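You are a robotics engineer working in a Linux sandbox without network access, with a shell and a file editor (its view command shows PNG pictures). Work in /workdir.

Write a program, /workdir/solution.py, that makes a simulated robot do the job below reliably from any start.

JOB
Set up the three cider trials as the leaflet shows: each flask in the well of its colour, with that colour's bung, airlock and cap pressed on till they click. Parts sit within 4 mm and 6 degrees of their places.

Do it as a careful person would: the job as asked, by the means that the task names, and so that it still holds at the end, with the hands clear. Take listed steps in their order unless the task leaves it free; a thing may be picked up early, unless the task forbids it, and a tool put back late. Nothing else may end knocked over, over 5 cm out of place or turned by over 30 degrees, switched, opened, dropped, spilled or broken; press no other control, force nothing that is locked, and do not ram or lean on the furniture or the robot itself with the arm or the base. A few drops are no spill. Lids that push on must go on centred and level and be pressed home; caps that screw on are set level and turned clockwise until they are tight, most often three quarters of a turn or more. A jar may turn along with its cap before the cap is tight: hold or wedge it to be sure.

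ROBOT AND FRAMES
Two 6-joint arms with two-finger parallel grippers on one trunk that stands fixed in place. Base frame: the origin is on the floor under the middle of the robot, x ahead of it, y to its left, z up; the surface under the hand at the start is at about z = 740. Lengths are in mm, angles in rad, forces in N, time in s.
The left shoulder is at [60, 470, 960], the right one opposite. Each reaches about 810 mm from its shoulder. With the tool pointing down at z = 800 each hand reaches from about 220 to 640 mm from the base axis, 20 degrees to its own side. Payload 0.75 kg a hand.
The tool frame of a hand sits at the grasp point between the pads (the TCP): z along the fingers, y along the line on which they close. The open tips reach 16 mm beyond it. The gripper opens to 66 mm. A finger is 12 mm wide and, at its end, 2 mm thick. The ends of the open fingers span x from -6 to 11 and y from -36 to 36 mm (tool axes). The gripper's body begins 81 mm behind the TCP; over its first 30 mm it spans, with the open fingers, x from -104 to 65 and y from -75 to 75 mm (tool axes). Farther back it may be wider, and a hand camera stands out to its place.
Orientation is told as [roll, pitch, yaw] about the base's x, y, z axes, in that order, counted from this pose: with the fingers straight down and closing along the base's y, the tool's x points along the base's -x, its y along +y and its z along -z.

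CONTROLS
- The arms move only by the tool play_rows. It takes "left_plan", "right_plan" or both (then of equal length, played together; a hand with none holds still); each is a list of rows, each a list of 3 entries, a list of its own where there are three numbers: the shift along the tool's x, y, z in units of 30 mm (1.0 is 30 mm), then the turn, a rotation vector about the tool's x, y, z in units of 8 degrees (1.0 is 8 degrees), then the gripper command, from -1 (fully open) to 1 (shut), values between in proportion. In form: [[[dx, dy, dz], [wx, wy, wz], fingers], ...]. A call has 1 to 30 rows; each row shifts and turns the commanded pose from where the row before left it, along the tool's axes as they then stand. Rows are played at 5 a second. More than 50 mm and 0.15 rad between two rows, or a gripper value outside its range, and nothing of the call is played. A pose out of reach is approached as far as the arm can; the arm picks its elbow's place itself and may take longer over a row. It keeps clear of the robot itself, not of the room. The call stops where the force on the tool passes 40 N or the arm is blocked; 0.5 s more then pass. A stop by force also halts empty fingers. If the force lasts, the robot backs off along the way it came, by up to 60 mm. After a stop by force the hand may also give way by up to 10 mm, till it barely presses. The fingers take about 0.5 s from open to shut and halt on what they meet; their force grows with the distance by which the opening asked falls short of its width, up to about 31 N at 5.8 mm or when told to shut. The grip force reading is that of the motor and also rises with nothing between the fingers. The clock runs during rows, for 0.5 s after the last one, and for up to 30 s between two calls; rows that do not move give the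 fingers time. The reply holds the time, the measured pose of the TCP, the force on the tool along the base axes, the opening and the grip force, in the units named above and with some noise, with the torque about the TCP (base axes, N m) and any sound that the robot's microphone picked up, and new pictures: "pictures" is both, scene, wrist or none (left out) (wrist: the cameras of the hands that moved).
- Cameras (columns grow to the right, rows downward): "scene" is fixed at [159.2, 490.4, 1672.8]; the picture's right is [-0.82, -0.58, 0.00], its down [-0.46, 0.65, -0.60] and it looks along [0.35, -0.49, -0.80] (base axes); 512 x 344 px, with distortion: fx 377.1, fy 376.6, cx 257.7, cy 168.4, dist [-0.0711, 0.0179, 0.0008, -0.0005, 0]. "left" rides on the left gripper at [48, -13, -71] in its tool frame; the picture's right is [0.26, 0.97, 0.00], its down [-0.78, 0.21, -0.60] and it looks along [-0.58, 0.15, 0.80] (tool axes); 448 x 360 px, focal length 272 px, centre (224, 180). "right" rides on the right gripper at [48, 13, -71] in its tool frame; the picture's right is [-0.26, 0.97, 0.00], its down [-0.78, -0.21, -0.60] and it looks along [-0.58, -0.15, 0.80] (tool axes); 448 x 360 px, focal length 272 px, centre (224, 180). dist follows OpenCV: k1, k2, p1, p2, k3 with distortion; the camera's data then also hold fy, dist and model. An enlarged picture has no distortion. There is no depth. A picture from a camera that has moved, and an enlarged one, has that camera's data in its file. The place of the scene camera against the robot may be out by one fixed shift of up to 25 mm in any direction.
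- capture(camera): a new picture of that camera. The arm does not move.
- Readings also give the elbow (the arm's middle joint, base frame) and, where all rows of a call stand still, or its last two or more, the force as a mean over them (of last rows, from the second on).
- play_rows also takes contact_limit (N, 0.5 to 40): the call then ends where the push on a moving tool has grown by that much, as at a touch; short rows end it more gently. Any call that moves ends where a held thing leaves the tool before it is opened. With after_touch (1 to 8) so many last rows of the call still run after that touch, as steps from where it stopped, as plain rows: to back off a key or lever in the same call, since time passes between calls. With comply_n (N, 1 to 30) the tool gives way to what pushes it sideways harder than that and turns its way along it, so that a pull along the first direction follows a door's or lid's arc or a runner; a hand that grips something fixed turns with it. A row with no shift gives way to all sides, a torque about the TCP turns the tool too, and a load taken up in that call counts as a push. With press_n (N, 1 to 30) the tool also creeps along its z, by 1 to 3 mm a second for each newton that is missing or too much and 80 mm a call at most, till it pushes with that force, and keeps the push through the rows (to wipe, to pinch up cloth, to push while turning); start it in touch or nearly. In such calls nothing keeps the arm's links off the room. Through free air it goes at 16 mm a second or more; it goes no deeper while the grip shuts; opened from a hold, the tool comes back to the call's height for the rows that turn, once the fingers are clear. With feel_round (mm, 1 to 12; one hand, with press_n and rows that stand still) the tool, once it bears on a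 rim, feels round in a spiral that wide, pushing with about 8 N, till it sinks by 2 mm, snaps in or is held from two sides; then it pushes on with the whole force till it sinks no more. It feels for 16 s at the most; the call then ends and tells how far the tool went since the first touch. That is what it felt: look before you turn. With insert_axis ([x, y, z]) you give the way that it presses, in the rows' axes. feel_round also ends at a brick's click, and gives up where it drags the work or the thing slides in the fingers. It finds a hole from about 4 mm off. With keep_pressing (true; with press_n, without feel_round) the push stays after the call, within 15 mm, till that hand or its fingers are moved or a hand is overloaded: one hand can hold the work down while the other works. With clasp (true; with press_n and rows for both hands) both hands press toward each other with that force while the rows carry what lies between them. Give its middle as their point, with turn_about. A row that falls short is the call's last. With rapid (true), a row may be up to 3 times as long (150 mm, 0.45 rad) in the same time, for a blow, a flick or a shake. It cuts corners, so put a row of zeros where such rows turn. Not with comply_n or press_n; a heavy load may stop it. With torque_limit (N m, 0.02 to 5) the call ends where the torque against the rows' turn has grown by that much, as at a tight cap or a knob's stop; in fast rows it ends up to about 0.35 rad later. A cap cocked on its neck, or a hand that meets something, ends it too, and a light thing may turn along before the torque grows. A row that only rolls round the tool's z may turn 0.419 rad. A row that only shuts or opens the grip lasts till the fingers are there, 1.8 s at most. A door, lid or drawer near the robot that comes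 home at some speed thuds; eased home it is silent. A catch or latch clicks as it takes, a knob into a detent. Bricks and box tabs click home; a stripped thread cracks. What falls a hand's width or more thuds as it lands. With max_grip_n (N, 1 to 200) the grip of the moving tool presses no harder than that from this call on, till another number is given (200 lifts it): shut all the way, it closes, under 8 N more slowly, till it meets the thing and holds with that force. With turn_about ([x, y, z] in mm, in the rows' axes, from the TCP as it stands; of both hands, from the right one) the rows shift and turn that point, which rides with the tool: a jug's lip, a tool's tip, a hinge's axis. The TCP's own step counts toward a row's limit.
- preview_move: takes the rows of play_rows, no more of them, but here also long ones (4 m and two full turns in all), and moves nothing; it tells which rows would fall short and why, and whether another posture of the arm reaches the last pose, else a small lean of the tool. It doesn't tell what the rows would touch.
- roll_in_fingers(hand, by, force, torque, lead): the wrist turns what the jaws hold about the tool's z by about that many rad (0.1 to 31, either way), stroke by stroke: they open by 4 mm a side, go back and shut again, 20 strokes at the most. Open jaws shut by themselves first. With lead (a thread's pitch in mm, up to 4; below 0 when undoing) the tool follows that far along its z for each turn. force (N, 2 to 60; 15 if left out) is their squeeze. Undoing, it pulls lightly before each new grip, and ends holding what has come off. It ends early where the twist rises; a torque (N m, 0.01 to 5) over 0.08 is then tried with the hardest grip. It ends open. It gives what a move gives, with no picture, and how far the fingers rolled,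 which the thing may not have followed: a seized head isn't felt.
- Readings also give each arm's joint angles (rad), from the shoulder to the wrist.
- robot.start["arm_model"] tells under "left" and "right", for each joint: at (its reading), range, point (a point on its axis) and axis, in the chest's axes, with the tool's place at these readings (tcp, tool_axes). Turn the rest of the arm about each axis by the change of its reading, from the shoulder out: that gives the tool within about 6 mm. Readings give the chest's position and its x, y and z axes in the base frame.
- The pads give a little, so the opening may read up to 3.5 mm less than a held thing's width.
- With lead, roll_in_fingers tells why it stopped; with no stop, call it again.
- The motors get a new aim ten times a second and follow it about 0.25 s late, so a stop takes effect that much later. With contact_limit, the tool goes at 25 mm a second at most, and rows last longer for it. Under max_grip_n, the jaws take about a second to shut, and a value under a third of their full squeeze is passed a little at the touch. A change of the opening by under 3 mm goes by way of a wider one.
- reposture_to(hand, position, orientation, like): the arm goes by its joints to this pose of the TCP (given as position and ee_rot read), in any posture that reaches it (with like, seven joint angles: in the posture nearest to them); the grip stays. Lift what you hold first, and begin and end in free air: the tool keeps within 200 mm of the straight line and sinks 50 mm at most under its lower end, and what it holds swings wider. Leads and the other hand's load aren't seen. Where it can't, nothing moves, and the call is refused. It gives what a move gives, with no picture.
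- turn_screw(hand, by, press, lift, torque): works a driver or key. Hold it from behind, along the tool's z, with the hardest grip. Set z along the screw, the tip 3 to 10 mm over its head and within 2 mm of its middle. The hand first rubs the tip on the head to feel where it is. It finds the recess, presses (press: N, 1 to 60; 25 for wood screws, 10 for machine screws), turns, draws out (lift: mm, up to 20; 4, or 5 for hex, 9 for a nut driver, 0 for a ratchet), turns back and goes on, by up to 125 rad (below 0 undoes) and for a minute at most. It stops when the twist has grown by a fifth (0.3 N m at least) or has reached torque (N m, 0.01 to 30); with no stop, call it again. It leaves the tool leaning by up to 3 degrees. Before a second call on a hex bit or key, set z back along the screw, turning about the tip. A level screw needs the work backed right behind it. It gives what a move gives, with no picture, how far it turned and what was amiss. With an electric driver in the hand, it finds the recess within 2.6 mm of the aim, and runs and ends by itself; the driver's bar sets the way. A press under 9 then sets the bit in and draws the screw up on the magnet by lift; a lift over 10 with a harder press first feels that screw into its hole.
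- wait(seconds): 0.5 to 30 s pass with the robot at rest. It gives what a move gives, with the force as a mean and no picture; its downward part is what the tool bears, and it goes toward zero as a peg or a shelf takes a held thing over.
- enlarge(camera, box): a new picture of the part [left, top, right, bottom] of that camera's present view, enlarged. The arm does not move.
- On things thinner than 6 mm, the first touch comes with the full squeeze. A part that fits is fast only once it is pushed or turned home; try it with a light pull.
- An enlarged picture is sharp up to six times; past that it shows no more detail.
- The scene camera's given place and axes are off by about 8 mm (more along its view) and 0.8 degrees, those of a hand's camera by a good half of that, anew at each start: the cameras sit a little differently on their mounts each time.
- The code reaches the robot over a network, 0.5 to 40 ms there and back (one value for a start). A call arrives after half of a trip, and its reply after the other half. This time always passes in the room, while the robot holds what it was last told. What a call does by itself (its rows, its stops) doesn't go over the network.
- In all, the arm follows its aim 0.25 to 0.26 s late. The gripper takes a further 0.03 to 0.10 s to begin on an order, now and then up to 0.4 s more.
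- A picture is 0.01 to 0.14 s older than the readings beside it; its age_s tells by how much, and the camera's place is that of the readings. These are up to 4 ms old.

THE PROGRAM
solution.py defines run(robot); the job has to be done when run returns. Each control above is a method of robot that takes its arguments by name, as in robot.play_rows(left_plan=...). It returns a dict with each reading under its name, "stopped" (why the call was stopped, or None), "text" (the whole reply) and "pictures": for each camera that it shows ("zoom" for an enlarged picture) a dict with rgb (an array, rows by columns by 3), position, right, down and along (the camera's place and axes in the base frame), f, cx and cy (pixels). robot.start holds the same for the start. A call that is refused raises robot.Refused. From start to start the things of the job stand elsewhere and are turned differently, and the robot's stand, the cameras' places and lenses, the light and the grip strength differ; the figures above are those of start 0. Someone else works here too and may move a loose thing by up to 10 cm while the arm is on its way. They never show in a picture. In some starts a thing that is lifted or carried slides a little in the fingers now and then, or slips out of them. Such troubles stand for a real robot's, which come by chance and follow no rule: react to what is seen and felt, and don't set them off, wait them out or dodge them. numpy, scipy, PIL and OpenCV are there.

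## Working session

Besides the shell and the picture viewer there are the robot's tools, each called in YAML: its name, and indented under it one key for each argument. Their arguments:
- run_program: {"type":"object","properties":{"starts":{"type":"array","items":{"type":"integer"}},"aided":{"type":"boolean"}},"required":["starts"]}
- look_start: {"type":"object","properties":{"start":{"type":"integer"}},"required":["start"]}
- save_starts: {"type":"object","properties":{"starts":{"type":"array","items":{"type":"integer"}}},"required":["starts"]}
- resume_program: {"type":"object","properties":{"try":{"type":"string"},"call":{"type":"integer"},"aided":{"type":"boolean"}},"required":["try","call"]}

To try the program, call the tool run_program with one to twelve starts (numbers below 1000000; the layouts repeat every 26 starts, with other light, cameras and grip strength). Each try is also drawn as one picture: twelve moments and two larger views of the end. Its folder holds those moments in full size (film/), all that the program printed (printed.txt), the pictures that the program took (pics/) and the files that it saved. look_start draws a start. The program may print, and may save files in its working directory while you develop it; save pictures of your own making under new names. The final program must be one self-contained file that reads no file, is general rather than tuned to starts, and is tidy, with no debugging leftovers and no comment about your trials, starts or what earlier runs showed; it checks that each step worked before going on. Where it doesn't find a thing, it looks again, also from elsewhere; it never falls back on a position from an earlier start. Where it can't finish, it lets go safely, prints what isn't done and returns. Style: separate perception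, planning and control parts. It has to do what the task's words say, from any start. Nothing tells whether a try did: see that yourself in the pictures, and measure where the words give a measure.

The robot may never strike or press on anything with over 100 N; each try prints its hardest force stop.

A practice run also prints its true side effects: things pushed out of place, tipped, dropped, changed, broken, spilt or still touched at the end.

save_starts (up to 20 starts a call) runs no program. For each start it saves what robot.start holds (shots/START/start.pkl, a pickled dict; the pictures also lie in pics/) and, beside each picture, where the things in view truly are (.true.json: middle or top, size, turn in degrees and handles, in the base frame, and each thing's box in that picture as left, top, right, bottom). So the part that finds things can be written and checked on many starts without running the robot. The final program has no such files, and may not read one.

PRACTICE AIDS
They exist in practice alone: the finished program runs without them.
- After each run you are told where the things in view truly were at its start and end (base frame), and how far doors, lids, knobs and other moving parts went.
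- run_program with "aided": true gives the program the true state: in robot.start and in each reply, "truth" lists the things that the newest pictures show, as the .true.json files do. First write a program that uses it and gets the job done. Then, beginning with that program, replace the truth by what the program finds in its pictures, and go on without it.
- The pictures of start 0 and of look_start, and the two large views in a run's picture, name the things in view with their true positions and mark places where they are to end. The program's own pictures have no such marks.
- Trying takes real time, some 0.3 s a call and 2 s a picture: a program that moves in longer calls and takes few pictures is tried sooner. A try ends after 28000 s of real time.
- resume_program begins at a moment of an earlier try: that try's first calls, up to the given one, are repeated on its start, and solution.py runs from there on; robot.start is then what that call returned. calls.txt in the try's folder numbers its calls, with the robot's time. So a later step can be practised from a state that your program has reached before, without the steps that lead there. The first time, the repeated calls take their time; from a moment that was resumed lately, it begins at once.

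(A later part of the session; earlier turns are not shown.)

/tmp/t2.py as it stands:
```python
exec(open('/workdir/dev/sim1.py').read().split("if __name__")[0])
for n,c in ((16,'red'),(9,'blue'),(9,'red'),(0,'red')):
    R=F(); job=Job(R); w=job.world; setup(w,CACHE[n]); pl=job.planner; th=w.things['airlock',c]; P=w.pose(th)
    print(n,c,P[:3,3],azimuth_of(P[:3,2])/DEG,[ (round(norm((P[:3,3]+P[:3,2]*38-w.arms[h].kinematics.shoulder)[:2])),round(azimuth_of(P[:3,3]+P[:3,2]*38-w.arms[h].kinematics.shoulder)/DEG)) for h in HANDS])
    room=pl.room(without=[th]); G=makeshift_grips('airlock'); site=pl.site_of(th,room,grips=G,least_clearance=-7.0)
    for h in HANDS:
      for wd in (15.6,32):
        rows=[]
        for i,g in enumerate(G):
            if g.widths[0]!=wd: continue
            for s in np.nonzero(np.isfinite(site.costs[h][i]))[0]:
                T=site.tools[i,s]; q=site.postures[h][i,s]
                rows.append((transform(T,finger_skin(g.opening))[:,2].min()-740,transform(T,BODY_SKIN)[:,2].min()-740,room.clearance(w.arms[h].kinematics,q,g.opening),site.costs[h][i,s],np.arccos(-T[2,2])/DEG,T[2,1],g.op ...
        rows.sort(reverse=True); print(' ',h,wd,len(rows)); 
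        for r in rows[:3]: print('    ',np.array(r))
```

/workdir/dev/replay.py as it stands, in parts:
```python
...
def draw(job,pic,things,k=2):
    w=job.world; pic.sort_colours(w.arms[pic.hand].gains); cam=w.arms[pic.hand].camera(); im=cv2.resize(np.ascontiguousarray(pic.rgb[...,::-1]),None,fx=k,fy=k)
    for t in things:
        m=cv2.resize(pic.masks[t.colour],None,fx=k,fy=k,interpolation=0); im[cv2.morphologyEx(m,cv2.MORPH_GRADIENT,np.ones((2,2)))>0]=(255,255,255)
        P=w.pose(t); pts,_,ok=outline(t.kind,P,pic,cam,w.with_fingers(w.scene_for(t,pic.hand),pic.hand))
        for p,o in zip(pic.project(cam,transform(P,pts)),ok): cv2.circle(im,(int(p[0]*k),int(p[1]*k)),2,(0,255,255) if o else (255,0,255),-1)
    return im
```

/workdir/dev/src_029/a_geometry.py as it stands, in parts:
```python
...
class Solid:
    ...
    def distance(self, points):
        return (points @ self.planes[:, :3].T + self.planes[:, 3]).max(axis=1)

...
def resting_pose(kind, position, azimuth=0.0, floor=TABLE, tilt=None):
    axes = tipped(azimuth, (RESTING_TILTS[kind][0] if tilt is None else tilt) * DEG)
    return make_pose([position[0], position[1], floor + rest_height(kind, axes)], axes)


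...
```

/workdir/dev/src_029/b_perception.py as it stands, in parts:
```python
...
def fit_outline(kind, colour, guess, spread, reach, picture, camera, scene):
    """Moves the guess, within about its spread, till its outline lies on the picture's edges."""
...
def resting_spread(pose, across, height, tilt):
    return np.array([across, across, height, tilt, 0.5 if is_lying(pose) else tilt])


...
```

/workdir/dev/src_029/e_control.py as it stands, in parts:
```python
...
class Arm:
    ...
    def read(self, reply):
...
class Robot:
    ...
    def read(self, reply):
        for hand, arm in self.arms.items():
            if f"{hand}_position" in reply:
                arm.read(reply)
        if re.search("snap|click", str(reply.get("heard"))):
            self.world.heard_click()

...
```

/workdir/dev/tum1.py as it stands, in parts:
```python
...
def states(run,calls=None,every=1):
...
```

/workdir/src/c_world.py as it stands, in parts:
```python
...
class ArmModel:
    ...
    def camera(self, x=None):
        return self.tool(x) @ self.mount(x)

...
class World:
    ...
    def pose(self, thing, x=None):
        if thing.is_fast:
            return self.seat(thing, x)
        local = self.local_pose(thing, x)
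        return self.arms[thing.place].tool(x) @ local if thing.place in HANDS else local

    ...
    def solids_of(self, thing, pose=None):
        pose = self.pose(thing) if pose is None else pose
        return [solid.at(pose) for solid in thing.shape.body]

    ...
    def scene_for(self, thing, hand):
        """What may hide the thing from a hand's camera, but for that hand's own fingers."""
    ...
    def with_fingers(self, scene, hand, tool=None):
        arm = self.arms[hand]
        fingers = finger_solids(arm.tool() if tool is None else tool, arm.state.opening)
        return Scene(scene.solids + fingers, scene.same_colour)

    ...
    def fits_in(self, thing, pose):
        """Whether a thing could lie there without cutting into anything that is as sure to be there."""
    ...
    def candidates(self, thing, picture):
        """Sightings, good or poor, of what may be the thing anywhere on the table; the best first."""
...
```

```bash
cd /workdir; cat > dev/t3.py <<'E'
import sys; sys.argv=sys.argv[:1]
exec(open('/workdir/dev/tum1.py').read())
np.set_printoptions(suppress=True,precision=2,linewidth=200)
for c,job,pic,truth,r in states('023_start38',range(30)):
    w=job.world; th=w.things['airlock','blue']; print(c,'known',w.pose(th)[:3,3],w.pose(th)[:3,2],truth['blue airlock']['centre'],'stand',w.pose(w.things['stand','wood'])[:3,3]); th.place=None
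    fi=w.fits_in; w.fits_in=lambda *a: True; C=w.candidates(th,pic); del w.fits_in
    for s in C[:2]: print('   ',s.pose[:3,3],s.pose[:3,2],'match %.2f sight %.2f swell %.1f'%(s.match,s.in_sight,s.swelling),s.convincing,w.fits_in(th,s.pose),w.solids_of(w.things['stand','wood'])[0].distance(s.pose[None,:3,3]))
E
python dev/t3.py; cat >> dev/t2.py <<'E'
        th.place='table'; th.base=resting_pose('airlock',(573,-91),np.arctan2(.88,.47)); w.estimate.x[th.numbers]=0
        s=fit_outline('airlock','blue',th.base,resting_spread(th.base,20,4,0.03),7,pic,w.arms[pic.hand].camera(),w.with_fingers(w.scene_for(th,pic.hand),pic.hand)); print('   from truth',s.pose[:3,3],s.pose[:3,2],s.match); th.base=s.pose
        class J: world=w
        ims=globals().setdefault('ims',[]); ims.append(cv2.resize(draw(J,pic,[th],3),(896,720)))
cv2.imwrite('dev/m.png',np.hstack(ims))
E
python dev/t2.py | grep truth
```

```text
6 known [540.96  25.22 747.57] [-0.05 -0.02  1.  ] [544.0, 24.0, 784.0] stand [641.84 134.69 749.81]
8 known [540.96  25.22 747.57] [-0.05 -0.02  1.  ] [544.0, 24.0, 784.0] stand [641.84 134.69 749.81]
10 known [540.96  25.22 747.57] [-0.05 -0.02  1.  ] [544.0, 24.0, 784.0] stand [641.84 134.69 749.81]
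    [541.73  25.02 744.84] [-0.01 -0.01  1.  ] match 0.85 sight 0.90 swell -0.6 True False [73.62]
    [565.26  43.13 785.27] [-0.12 -0.99 -0.  ] match 0.45 sight 0.84 swell -3.2 False True [50.17]
12 known [540.96  25.22 747.57] [-0.05 -0.02  1.  ] [544.0, 24.0, 784.0] stand [641.84 134.69 749.81]
    [535.83   8.86 755.49] [0.48 0.88 0.  ] match 0.56 sight 0.46 swell -2.2 False False [79.45]
    [560.16  32.08 755.47] [-0.91 -0.41  0.  ] match 0.50 sight 0.52 swell -1.9 False False [55.23]
14 known [540.96  25.22 747.57] [-0.05 -0.02  1.  ] [544.0, 24.0, 784.0] stand [641.84 134.69 749.81]
16 known [540.96  25.22 747.57] [-0.05 -0.02  1.  ] [544.0, 24.0, 784.0] stand [641.84 134.69 749.81]
18 known [540.96  25.22 747.57] [-0.05 -0.02  1.  ] [544.0, 24.0, 784.0] stand [641.84 134.69 749.81]
20 known [540.96  25.22 747.57] [-0.05 -0.02  1.  ] [544.0, 24.0, 784.0] stand [641.84 134.69 749.81]
    [ 487.8  -254.82  786.9 ] [0.26 0.96 0.01] match 0.48 sight 0.48 swell -0.8 False True [305.21]
22 known [540.96  25.22 747.57] [-0.05 -0.02  1.  ] [544.0, 24.0, 784.0] stand [641.84 134.69 749.81]
    [554.3   36.3  753.48] [-0.73 -0.68  0.08] match 1.00 sight 0.50 swell -1.0 False False [61.1]
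    [492.58  15.41 786.04] [0.97 0.24 0.04] match 0.76 sight 0.66 swell -1.8 False True [122.74]
24 known [540.96  25.22 747.57] [-0.05 -0.02  1.  ] [544.0, 24.0, 784.0] stand [641.84 134.69 749.81]
26 known [540.96  25.22 747.57] [-0.05 -0.02  1.  ] [544.0, 24.0, 784.0] stand [641.84 134.69 749.81]
    [ 483.94 -238.21  785.46] [0.85 0.52 0.  ] match 0.65 sight 0.56 swell -1.2 False True [288.61]
    [ 484.46 -236.18  785.99] [ 0.09 -1.    0.  ] match 0.42 sight 0.40 swell -0.4 False True [286.58]
28 known [540.96  25.22 747.57] [-0.05 -0.02  1.  ] [544.0, 24.0, 784.0] stand [641.84 134.69 749.81]
    [ 446.47 -242.34  785.88] [ 0.93  0.38 -0.  ] match 0.39 sight 0.72 swell -2.5 False True [292.91]
   from truth [572.4  -92.12 755.45] [ 0.47  0.88 -0.03] 1.0
   from truth [572.45 -92.72 755.29] [ 0.47  0.88 -0.  ] 1.0
```

View /workdir/dev/m.png

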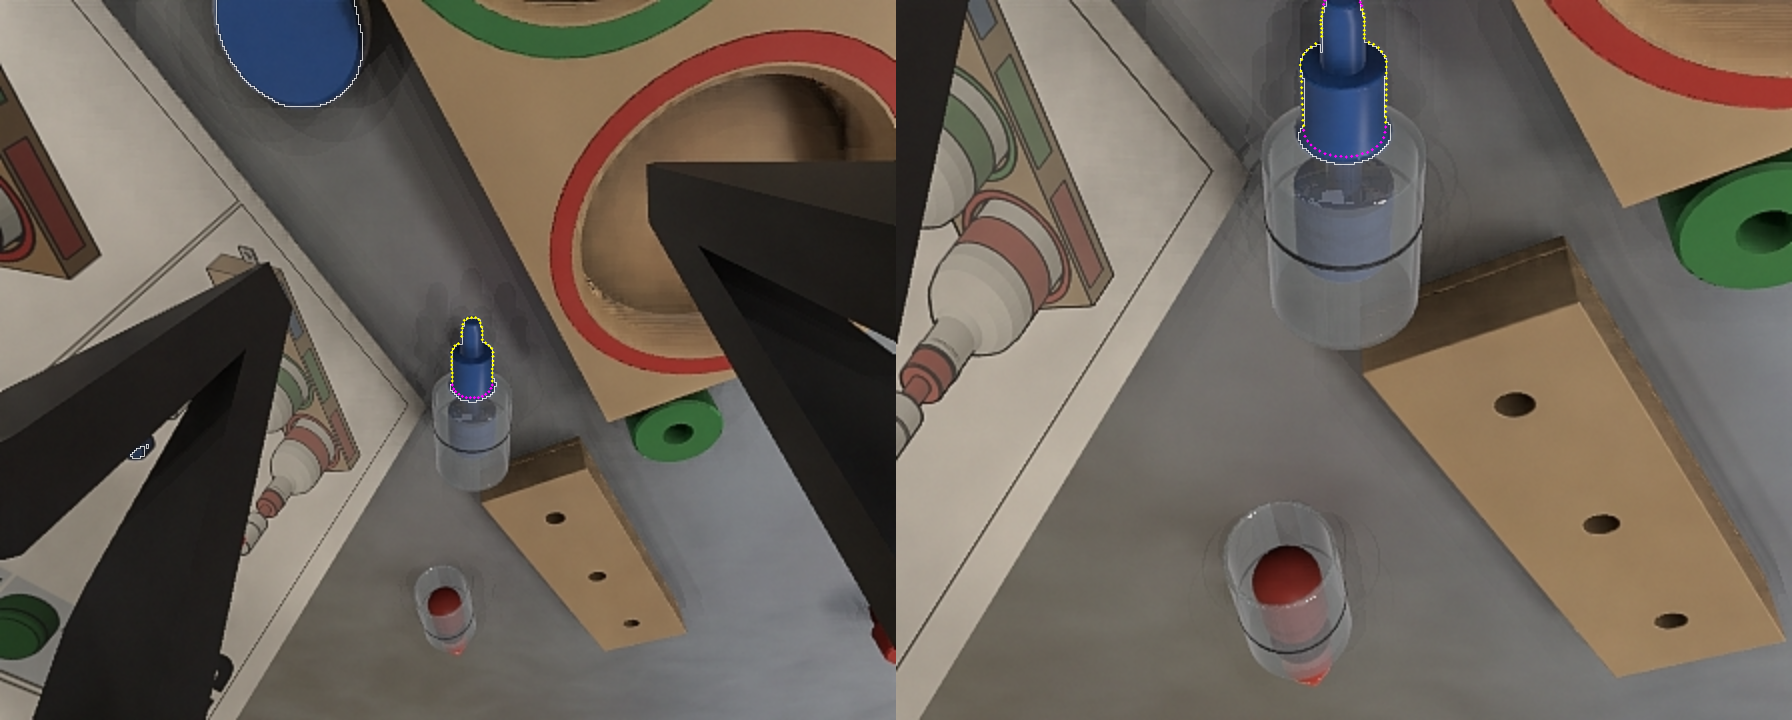

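```bash
cd /workdir && wc -l src/*.py && diff -r dev/src_029 src; cat dev/build.py
```

```text
   376 src/a_geometry.py
   465 src/b_perception.py
   551 src/c_world.py
   609 src/d_planning.py
   232 src/e_control.py
   296 src/f_skills.py
   108 src/g_job.py
  2637 total
diff -r dev/src_029/c_world.py src/c_world.py
434a435,436
>         if thing.kind == "airlock" and pose[2, 2] > 0.7:  # Only the stand can hold it upright.
>             return all(self.solids_of(stand)[0].distance(pose[None, :3, 3])[0] < 5 for stand in self.known("stand"))
447,449c449,454
<         return [guess for floor in [TABLE] + [ledge.top for ledge in self.ledges()]
<                 for guess in part_guesses(thing.kind, tilts, floor, mask, picture, camera)
<                 if floor in (TABLE, self.floor_under(thing.kind, guess))]
---
>         guesses = [guess for floor in [TABLE] + [ledge.top for ledge in self.ledges()]
>                    for guess in part_guesses(thing.kind, tilts, floor, mask, picture, camera)
>                    if floor in (TABLE, self.floor_under(thing.kind, guess))]
>         if thing.place == "table" and thing.may_have_tumbled and not is_lying(self.pose(thing)):
>             guesses.append(self.pose(thing) @ make_pose(UP * thing.shape.height, turn_x(np.pi)))
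>         return guesses
import sys,glob
parts=sorted(glob.glob('/workdir/src/[a-z]_*.py'))+[f'/workdir/dev/{n}.py' for n in sys.argv[1:]]
open('/workdir/solution.py','w').write('\n\n'.join(open(p).read().strip('\n')+'\n' for p in parts))
```

```bash
cd /workdir && cat src/c_world.py
```

```text
class Filter:
    """An iterated Kalman filter over blocks of numbers."""

    def __init__(self):
        self.x, self.cov = np.zeros(0), np.zeros((0, 0))

    def add(self, spread):
        block = np.arange(len(self.x), len(self.x) + len(spread))
        self.x = np.pad(self.x, (0, len(spread)))
        self.cov = np.pad(self.cov, (0, len(spread)))
        self.fade(block, 0.0, spread)
        return block

    def fade(self, block, keep, spread):
        """Keeps that share of what is known of a block and lets the rest start anew."""
        self.x[block] *= keep
        self.cov[block] *= keep
        self.cov[:, block] *= keep
        self.cov[block, block] += (1 - keep ** 2) * np.square(spread)

    def slopes(self, function, active, x):
        value = function(x)
        columns = []
        for index in active:
            moved = x.copy()
            moved[index] += 1e-4
            columns.append((function(moved) - value) / 1e-4)
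        return value, np.column_stack(columns)

    def derive(self, block, function, active, spread):
        """Makes a block a function of the active numbers, plus fresh noise."""
        value, slopes = self.slopes(function, active, self.x)
        step = np.eye(len(self.x))
        step[block] = 0
        step[np.ix_(block, active)] = slopes
        self.x[block] = value
        self.cov = step @ self.cov @ step.T
        self.cov[block, block] += np.square(spread)

    def update(self, residuals, active, gate=np.inf):
        """Takes in whitened residuals unless they contradict what is known by more than the gate."""
        prior = self.cov[np.ix_(active, active)]
        weight = np.linalg.inv(prior)
        change, x = np.zeros(len(active)), self.x.copy()
        for _ in range(3):
            value, slopes = self.slopes(residuals, active, x)
            posterior = np.linalg.inv(weight + slopes.T @ slopes)
            change = posterior @ slopes.T @ (slopes @ change - value)
            x[active] = self.x[active] + change
        if change @ weight @ change > gate:
            return False
        gain = self.cov[:, active] @ weight
        self.x += gain @ change
        self.cov += gain @ (posterior - prior) @ gain.T
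        self.cov = (self.cov + self.cov.T) / 2
        return True


@dataclass
class ArmState:
    """What an arm's motors read, and the mass that it carries."""
    q: np.ndarray
    opening: float
    torques: np.ndarray


class ArmModel:
    """Where a hand and its camera truly are, given the readings and the filter's numbers."""

    DRIFT = np.array([1.3, 1.3, 1.3, 0.25 * DEG, 0.25 * DEG, 0.25 * DEG])

    def __init__(self, kinematics, lens, mount, estimate):
        self.kinematics, self.lens, self.nominal_mount, self.estimate = kinematics, lens, mount, estimate
        self.gains = np.ones(3)
        self.offsets = estimate.add(np.array([0.6, 0.6, 0.8, 2.5, 2.5, 2.5]) * DEG)
        self.flex = estimate.add([1e-5, 0.002, 0.002, 0.012, 0.012, 1e-5])
        self.drift = estimate.add(self.DRIFT)
        self.fingers = estimate.add([1.0, 1.0, 1.0])
        self.mounting = estimate.add([4, 4, 4, 0.4 * DEG, 0.4 * DEG, 0.4 * DEG])
        self.numbers = np.arange(self.offsets[0], self.mounting[-1] + 1)
        self.state = None

    def take(self, state):
        """Takes a new reading; the part of the error that no joint explains fades with travel."""
        if self.state is not None:
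            travel = np.abs(state.q - self.state.q).sum() / 1.2
            travel += np.abs(state.torques - self.state.torques).sum() / 8
            self.estimate.fade(self.drift, np.exp(-travel), self.DRIFT)
        self.state = state

    def tool(self, x=None):
        x, state = self.estimate.x if x is None else x, self.state
        pose = self.kinematics.forward(state.q + x[self.offsets] + x[self.flex] * state.torques)
        drift = x[self.drift]
        return make_pose(transform(pose, x[self.fingers]) + drift[:3], rotation(drift[3:]) @ pose[:3, :3])

    def mount(self, x=None):
        change = (self.estimate.x if x is None else x)[self.mounting]
        return make_pose(self.nominal_mount[:3, 3] + change[:3], rotation(change[3:]) @ self.nominal_mount[:3, :3])

    def camera(self, x=None):
        return self.tool(x) @ self.mount(x)

    def posture(self, tools):
        """True postures for the poses; NaN where the arm should not go."""
        q = self.kinematics.solve(tools)
        return np.where(self.kinematics.allows(q - self.estimate.x[self.offsets])[..., None], q, np.nan)

    def reading_for(self, tools, load):
        """The joint readings with which the hand will truly be at the poses."""
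        x = self.estimate.x
        axes = rotation(-x[self.drift][3:]) @ tools[..., :3, :3]
        q = self.kinematics.solve(make_pose(tools[..., :3, 3] - x[self.drift][:3] - axes @ x[self.fingers], axes))
        return q - x[self.offsets] - x[self.flex] * self.kinematics.gravity(q, load)


@dataclass(eq=False)
class Thing:
    """A thing of the job. Its place is None (unknown), "table", "stack" or the hand that holds it."""
    kind: str
    colour: str
    numbers: np.ndarray
    base: np.ndarray = None
    place: str = None
    last_seen: np.ndarray = None
    trust: int = 0
    clicked: bool = False

    @property
    def shape(self):
        return SHAPES[self.kind]

    @property
    def is_fast(self):
        return self.clicked and self.place == "stack"

    @property
    def may_have_tumbled(self):
        return self.last_seen is not None

    def __str__(self):
        return f"{self.colour} {self.kind}"


class World:
    """All that is known of the arms and the things, kept up to date from the pictures."""

    NEARBY = 140.0

    def __init__(self, start):
        self.estimate = Filter()
        self.arms = {}
        for hand in HANDS:
            kinematics = Kinematics(start["arm_model"][hand], np.array(start["chest position"]))
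            data = start["pictures"][hand]
            axes = Rotation.from_matrix(np.column_stack([data["right"], data["down"], data["along"]]))
            mount = inverse(read_pose(start, hand)) @ make_pose(data["position"], axes.as_matrix())
            self.arms[hand] = ArmModel(kinematics, Lens(data), mount, self.estimate)
        names = [(kind, colour) for kind in ("well",) + STACK for colour in COLOURS] + [("stand", "wood")]
        self.things = {name: Thing(*name, self.estimate.add(np.ones(5))) for name in names}
        self.leaflet = None
        self.mishaps = []

    # ---- where things are

    def known(self, *kinds):
        return [t for t in self.things.values() if t.place and (not kinds or t.kind in kinds)]

    def held_by(self, hand):
        return next((t for t in self.things.values() if t.place == hand), None)

    def load(self, hand):
        held = self.held_by(hand)
        return held.shape.mass if held else 0.0

    def carried_skin(self, hand):
        """Points on what a hand holds, in its tool frame."""
        held = self.held_by(hand)
        return transform(self.local_pose(held), held.shape.skin) if held else np.zeros((0, 3))

    def support(self, thing):
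        """The thing on which this one is to sit."""
        return self.things[(("well",) + STACK)[STACK.index(thing.kind)], thing.colour]

    def local_pose(self, thing, x=None):
        return nudged(thing.base, (self.estimate.x if x is None else x)[thing.numbers])

    def pose(self, thing, x=None):
        if thing.is_fast:
            return self.seat(thing, x)
        local = self.local_pose(thing, x)
        return self.arms[thing.place].tool(x) @ local if thing.place in HANDS else local

    def numbers(self, thing):
        """The filter's numbers on which the thing's pose depends."""
        if thing.is_fast:
            return self.numbers(self.support(thing))
        return np.union1d(thing.numbers, self.arms[thing.place].numbers) if thing.place in HANDS else thing.numbers

    def seat(self, thing, x=None):
        """The pose of the thing when it is home, on its support or where that is to be."""
        below = self.support(thing)
        under = self.pose(below, x) if below.kind == "well" or below.place == "stack" else self.seat(below, x)
        return make_pose(transform(under, UP * SEAT_HEIGHT[thing.kind]), under[:3, :3])

    def off_seat(self, thing):
        return self.pose(thing)[:3, 3] - self.seat(thing)[:3, 3]

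    def mark_centre(self, thing):
        return transform(self.pose(thing), thing.shape.marks[-1].mean(axis=0))

    def solids_of(self, thing, pose=None):
        pose = self.pose(thing) if pose is None else pose
        return [solid.at(pose) for solid in thing.shape.body]

    def rack(self):
        wells = [self.pose(well)[:3, 3] for well in self.known("well")]
        if len(wells) < 2:
            return []
        axes = turn_z(azimuth_of(wells[-1] - wells[-2]))
        sides = (-RACK_REACH, RACK_REACH)
        around = box(sides, sides, (-RACK_HEIGHT, -1.5)) @ axes.T
        return [Solid(np.vstack([well * [1, 1, 0] + (TABLE + RACK_HEIGHT) * UP + around for well in wells]))]

    def rack_middle(self):
        return np.mean([self.pose(well)[:3, 3] for well in self.known("well")], axis=0)

    def furniture(self):
        return self.rack() + ([self.leaflet] if self.leaflet else [])

    def ledges(self):
        """What a small part may rest on besides the table."""
        return self.rack() + [solid for stand in self.known("stand") for solid in self.solids_of(stand)]

    def floor_under(self, kind, pose):
        """The height of what a thing in that pose seems to rest on."""
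        middle = transform(pose, UP * SHAPES[kind].height / 2)
        floors = [ledge.top for ledge in self.ledges() if kind in PARTS
                  and ledge.distance(np.array([[*middle[:2], ledge.top - 1]]))[0] < 8]
        return min([TABLE] + floors, key=lambda floor: abs(floor + rest_height(kind, pose) - pose[2, 3]))

    def arm_solids(self, hand):
        arm = self.arms[hand]
        return (finger_solids(arm.tool(), arm.state.opening) + [solid.at(arm.tool()) for solid in HAND_BODY]
                + [arm.kinematics.forearm_solid(arm.state.q)])

    def scene_for(self, thing, hand):
        """What may hide the thing from a hand's camera, but for that hand's own fingers."""
        solids = self.arm_solids(other(hand)) + (self.furniture() if thing.kind != "well" else [])
        marks = []
        for neighbour in self.known():
            if neighbour is not thing:
                solids += self.solids_of(neighbour)
                if neighbour.colour == thing.colour and neighbour.kind not in ("well", "flask"):
                    marks += [transform(self.pose(neighbour), mark) for mark in neighbour.shape.marks]
        return Scene(solids, marks)

    def with_fingers(self, scene, hand, tool=None):
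        arm = self.arms[hand]
        fingers = finger_solids(arm.tool() if tool is None else tool, arm.state.opening)
        return Scene(scene.solids + fingers, scene.same_colour)

    # ---- changes of place

    def carry_over(self, thing, place, source, active, spread):
        """Gives the thing the source's pose, and an uncertainty that follows the source's."""
        base = source(self.estimate.x)

        def change(x):
            after = source(x)
            return np.concatenate([after[:3, 3] - base[:3, 3], rotation_vector(inverse(base) @ after)[:2]])

        self.estimate.derive(thing.numbers, change, active, spread)
        thing.place, thing.base = place, base

    def loosen(self, thing, changes):
        """Allows for independent changes of a thing's pose, one in each row."""
        self.estimate.cov[np.ix_(thing.numbers, thing.numbers)] += changes.T @ changes

    def may_have_slid(self, thing, shift, turn):
        """A held thing can slide along the pads and swing about the line between them."""
        swing = turn * np.append(np.cross([0, 1, 0], self.local_pose(thing)[:3, 3]), [0, 1])
        self.loosen(thing, np.vstack([np.diag([shift, 0, shift, 0, 0]), swing]))

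    def may_have_shifted(self, colour):
        """A flask has some play in its well."""
        self.loosen(self.things["flask", colour], np.diag([1.0, 1.0, 0, 0.1 * DEG, 0.1 * DEG]))

    def grasped(self, thing, hand, square):
        """The fingers have shut on the thing. A square grip centres it; any other may also have turned it."""
        arm = self.arms[hand]
        before = inverse(arm.tool()) @ self.pose(thing)
        spin = make_pose(axes=turn_z(np.arctan2(-before[1, 0], before[1, 1])))
        spread = [0.7, 10, 0.7, 0.3, 1.5 * DEG] if square else [3, 6, 3, 8 * DEG, 8 * DEG]
        self.carry_over(thing, hand, lambda x: inverse(arm.tool(x)) @ self.pose(thing, x) @ spin,
                        np.union1d(arm.numbers, thing.numbers), spread)
        if square:
            self.estimate.update(lambda x: self.local_pose(thing, x)[1, 2:] / [0.6 * DEG, 0.4], thing.numbers)

    def released(self, thing, place):
        """The thing has been let go of where the hand held it, on the table or on its stack."""
        pose = self.pose(thing)
        spin = make_pose(axes=turn_z(np.arctan2(-pose[2, 0], pose[2, 1]) if is_lying(pose) else 0.0))
        self.carry_over(thing, place, lambda x: self.pose(thing, x) @ spin, self.numbers(thing),
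                        [2, 2, 3, 3 * DEG, 3 * DEG])
        thing.trust = 2
        if not thing.is_fast:
            rest = come_to_rest(thing.kind, pose) if place == "table" else make_pose(self.seat(thing)[:3, 3])
            held_fast = [2, 3] if is_lying(pose) else [0, 1, 3]
            spread = np.array([0.2 * DEG] * 3 + [0.6])
            self.estimate.update(lambda x: ((self.pose(thing, x) - rest)[2] / spread)[held_fast], thing.numbers)

    def heard_click(self):
        for part in filter(None, map(self.held_by, HANDS)):
            if part.kind in PARTS and norm(self.off_seat(part)) < SEAT_DEPTH[part.kind] + 5:
                part.clicked = True

    def lost(self, thing):
        thing.last_seen, thing.place, thing.clicked = self.pose(thing)[:3, 3], None, False
        thing.last_seen[2] = TABLE

    def may_be_in_seat(self, thing):
        """Whether a thing is missing and was lost so near its seat that it may have fallen into that."""
        return (thing.kind in STACK and not thing.place and thing.may_have_tumbled
                and self.support(thing).place == "stack"
                and norm(thing.last_seen[:2] - self.seat(thing)[:2, 3]) < 80)

    def suppose_in_seat(self, thing):
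        """Expects a missing thing to sit loose in its seat."""
        depth = SEAT_DEPTH[thing.kind] if thing.kind in PARTS else 0.0
        thing.place, thing.base, thing.trust = "table", shifted(self.seat(thing), UP * depth / 3), 1
        self.estimate.fade(thing.numbers, 0.0, [2, 2, 1 + depth / 3, 2 * DEG, 2 * DEG])

    # ---- pictures

    @contextlib.contextmanager
    def looking_back(self):
        """Lets the arms be put where they were for earlier pictures, and brings them back after."""
        now = {hand: arm.state for hand, arm in self.arms.items()}
        yield
        self.recall(now)

    def recall(self, states):
        for hand, state in states.items():
            self.arms[hand].take(state)

    def review(self, pictures, things=None):
        with self.looking_back():
            for picture in pictures:
                self.recall(picture.states)
                self.observe(picture, things)

    def calibrate_camera(self, pictures):
        """Finds a camera's colour cast, and its place on the hand from the fingers, which stay dark."""
        first, arm = pictures[0], self.arms[pictures[0].hand]
        arm.gains = white_balance([picture.rgb for picture in pictures])
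        darkest = cv2.GaussianBlur(np.max([p.rgb for p in pictures], axis=(0, 3)) / np.float32(255), (0, 0), 0.6)
        before = self.estimate.x.copy(), self.estimate.cov.copy()
        for reach in (40, 30, 20, 12, 8, 5, 3, 2):
            points, normals, edges = finger_edges(darkest, first, arm.mount(), reach)
            self.estimate.x, self.estimate.cov = before[0].copy(), before[1].copy()
            self.estimate.update(
                lambda x: ((first.project(arm.mount(x), points) - edges) * normals).sum(axis=1) / (0.3 * reach),
                arm.mounting)

    def locate_leaflet(self, pictures):
        shots = []
        with self.looking_back():
            for picture in pictures:
                self.recall(picture.states)
                shots.append((picture, self.arms[picture.hand].camera()))
        self.leaflet = find_leaflet(triangulate(shots), self.rack_middle())

    def fuse(self, thing, sighting, picture, gate):
        """Takes a sighting into the filter. An outline's errors are far from independent."""
        arm, count = self.arms[picture.hand], len(sighting.points)
        noise = np.hypot(0.5, 0.25 * sighting.scale) * np.sqrt(max(count / 12, 1))
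        swelling = np.hypot(0.4, 0.25 * sighting.scale)
        common = 1 - 1 / np.sqrt(1 + count * (swelling / noise) ** 2)
        turn = self.pose(thing)[:3, :3].T @ sighting.pose[:3, :3]
        points = sighting.points @ (shortest_turn(turn[:, 2], UP) @ turn).T

        def residuals(x):
            pixels = picture.project(arm.camera(x), transform(self.pose(thing, x), points))
            off = ((pixels - sighting.edges) * sighting.normals).sum(axis=1)
            return (off - common * off.mean()) / noise

        return self.estimate.update(residuals, np.union1d(arm.numbers, self.numbers(thing)), gate)

    def spread_in(self, thing, picture):
        """How far the thing may be from where the picture's camera expects it."""
        arm, pose = self.arms[picture.hand], self.pose(thing)
        camera = arm.camera()

        def change(x):
            seen = camera @ inverse(arm.camera(x)) @ self.pose(thing, x)
            return np.concatenate([seen[:3, 3] - pose[:3, 3], rotation_vector(inverse(pose) @ seen)[:2]])

        active = np.union1d(arm.numbers, self.numbers(thing))
        slopes = self.estimate.slopes(change, active, self.estimate.x)[1]
        return np.sqrt(np.diag(slopes @ self.estimate.cov[np.ix_(active, active)] @ slopes.T))

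    def share_in_sight(self, thing, hand, tool=None, lens=None, scene=None):
        """How much of a thing's outline a hand's camera should see."""
        arm = self.arms[hand]
        camera = (arm.tool() if tool is None else tool) @ arm.mount()
        scene = self.with_fingers(scene or self.scene_for(thing, hand), hand, tool)
        return outline(thing.kind, self.pose(thing), lens or arm.lens, camera, scene)[2].mean()

    def track(self, thing, picture):
        """The thing's outline near where it should be, or None."""
        spread = 1.5 * self.spread_in(thing, picture) + [1, 1, 1, 0.01, 0.01]
        scene = self.with_fingers(self.scene_for(thing, picture.hand), picture.hand)
        sighting = fit_outline(thing.kind, thing.colour, self.pose(thing), spread, np.clip(2 * spread[:3].max(), 4, 20),
                               picture, self.arms[picture.hand].camera(), scene)
        good = sighting and sighting.match > MATCH_TO_TRACK[thing.kind] and sighting.in_sight > 0.25
        return sighting if good else None

    def seems_there(self, thing, picture):
        """Whether a part whose outline cannot be fitted shows its colour where it should be."""
        scene = self.with_fingers(self.scene_for(thing, picture.hand), picture.hand)
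        return thing.kind in PARTS and shows_colour(thing.kind, thing.colour, self.pose(thing), picture,
                                                    self.arms[picture.hand].camera(), scene)

    def has_left(self, flask, picture):
        """Whether a picture from close above shows that a flask is no longer in its place."""
        arm = self.arms[picture.hand]
        picture.sort_colours(arm.gains)
        return foam_is_elsewhere(self.pose(flask), picture, arm.camera())

    def fits_in(self, thing, pose):
        """Whether a thing could lie there without cutting into anything that is as sure to be there."""
        if thing.kind == "well":
            return on_table(pose[:3, 3])
        if thing.kind == "airlock" and pose[2, 2] > 0.7:  # Only the stand can hold it upright.
            return all(self.solids_of(stand)[0].distance(pose[None, :3, 3])[0] < 5 for stand in self.known("stand"))
        skin = transform(pose, thing.shape.skin)
        neighbours = self.known("flask") if thing.kind == "flask" else self.known()
        solids = self.furniture() + [solid for neighbour in neighbours if neighbour is not thing
                                     for solid in self.solids_of(neighbour)]
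        return on_table(pose[:3, 3]) and all(solid.distance(skin).min() > -7 for solid in solids)

    def guesses(self, thing, mask, picture, camera):
        if thing.kind == "flask":
            return flask_guesses(mask, picture, camera)
        if thing.kind not in PARTS:
            return template_guesses(thing.kind, mask, picture, camera)
        tilts = RESTING_TILTS[thing.kind][:None if thing.may_have_tumbled else 1]
        guesses = [guess for floor in [TABLE] + [ledge.top for ledge in self.ledges()]
                   for guess in part_guesses(thing.kind, tilts, floor, mask, picture, camera)
                   if floor in (TABLE, self.floor_under(thing.kind, guess))]
        if thing.place == "table" and thing.may_have_tumbled and not is_lying(self.pose(thing)):
            guesses.append(self.pose(thing) @ make_pose(UP * thing.shape.height, turn_x(np.pi)))
        return guesses

    def looks_right(self, thing, sighting, picture):
        """Whether what lies within a sighted outline suits the thing."""
        camera = self.arms[picture.hand].camera()
        if thing.kind in ("bung", "cap"):
            verdict = end_looks_right(sighting, picture, camera, thing.may_have_tumbled and sighting.clear)
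            return verdict if verdict is not None else thing.kind == "bung" or not thing.may_have_tumbled
        return thing.kind != "flask" or shows_foam(sighting, picture, camera)

    def candidates(self, thing, picture):
        """Sightings, good or poor, of what may be the thing anywhere on the table; the best first."""
        arm = self.arms[picture.hand]
        camera, scene = arm.camera(), self.with_fingers(self.scene_for(thing, picture.hand), picture.hand)
        mask = picture.masks[thing.colour].copy()
        for mark in scene.same_colour + (
                [solid.corners for solid in self.rack()] if thing.kind == "stand" else []):
            if np.all((mark - camera[:3, 3]) @ camera[:3, 2] > 20):
                corners = picture.project(camera, mark)
                cv2.fillConvexPoly(mask, corners[hull_order(corners)].astype(np.int32), 0)
        guesses = self.guesses(thing, mask, picture, camera)
        doubt = 3 if thing.kind == "well" else 1
        reach = {"flask": 20, "stand": 14, "airlock": 7}.get(thing.kind, 10)
        sightings = []
        for guess in guesses:
            spread = resting_spread(guess, 20, 4 * doubt, 1.5 * DEG * doubt)
            sighting = fit_outline(thing.kind, thing.colour, guess, spread, reach, picture, camera, scene)
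            if sighting and self.fits_in(thing, sighting.pose) and self.looks_right(thing, sighting, picture):
                sightings.append(sighting)
        return sorted(sightings, key=lambda sighting: -sighting.score)

    def best_find(self, thing, picture):
        return next((sighting for sighting in self.candidates(thing, picture) if sighting.convincing), None)

    def is_outdone(self, thing, sighting, picture):
        """Whether a bung or cap that may have tumbled suits a clear picture better when it lies another way."""
        if not (thing.kind in ("bung", "cap") and thing.place == "table" and thing.may_have_tumbled and sighting.clear):
            return False
        rival = self.best_find(thing, picture)
        return (bool(rival) and angle_between(rival.pose[:3, 2], sighting.pose[:3, 2]) > 0.3
                and (rival.match > sighting.match + 0.06 or not self.looks_right(thing, sighting, picture)))

    def discover(self, thing, sighting, picture):
        """Takes a thing as resting on the table where it was sighted."""
        if thing.place == "table" and angle_between(sighting.pose[:3, 2], self.pose(thing)[:3, 2]) < 0.3:
            if self.fuse(thing, sighting, picture, gate=25):
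                return True
        floor = self.floor_under(thing.kind, sighting.pose)
        thing.place, thing.base = "table", come_to_rest(thing.kind, sighting.pose, floor)
        height, tilt = (1.0, 2 * DEG) if thing.kind == "airlock" or floor > TABLE else (0.4, 0.2 * DEG)
        if thing.kind in PARTS and is_lying(thing.base):
            height, tilt = 1.0, 2 * DEG
        if thing.kind == "airlock" and sighting.pose[2, 2] > 0.7:
            thing.base, height = make_pose(sighting.pose[:3, 3]), 5.0
        self.estimate.fade(thing.numbers, 0.0, resting_spread(thing.base, 30, height, tilt))
        if not self.fuse(thing, sighting, picture, gate=40):
            self.lost(thing)
            return False
        thing.trust = 0
        for neighbour in self.known(*PARTS) if thing.kind == "flask" else ():
            if neighbour.place == "table" and not self.fits_in(neighbour, self.pose(neighbour)):
                self.lost(neighbour)
        return True

    def observe(self, picture, things=None):
        """Updates what the picture shows; tells for each thing if it was seen, missing or unclear (None)."""
        picture.sort_colours(self.arms[picture.hand].gains)
        things = list(self.things.values()) if things is None else things
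        result, doubtful = dict.fromkeys(things), [thing for thing in things if not thing.place]
        for thing in [thing for thing in things if thing.place]:
            expected = self.share_in_sight(thing, picture.hand, lens=picture)
            if expected < 0.3:
                continue
            sighting = self.track(thing, picture)
            if sighting and not self.is_outdone(thing, sighting, picture) and self.fuse(thing, sighting, picture, 40):
                result[thing] = True
            elif expected > 0.6:
                result[thing] = None if self.seems_there(thing, picture) else False
                if thing.place == "table":
                    doubtful.append(thing)
        for thing in doubtful:
            found = self.best_find(thing, picture)
            well_known = thing.place and thing.trust > 1
            if found and not (well_known and norm((found.pose - self.pose(thing))[:3, 3]) > self.NEARBY):
                result[thing] = self.discover(thing, found, picture)
        for thing, seen in result.items():
            if seen is not None and thing.place:
                thing.trust = min(thing.trust + (1 if seen else -1), 3)
                if thing.trust <= 0 and thing.place == "table":
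                    self.lost(thing)
        return result


def read_pose(reply, hand):
    axes = Rotation.from_euler("xyz", reply[f"{hand}_ee_rot"]).as_matrix() @ FINGERS_DOWN
    return make_pose(reply[f"{hand}_position"], axes)
```

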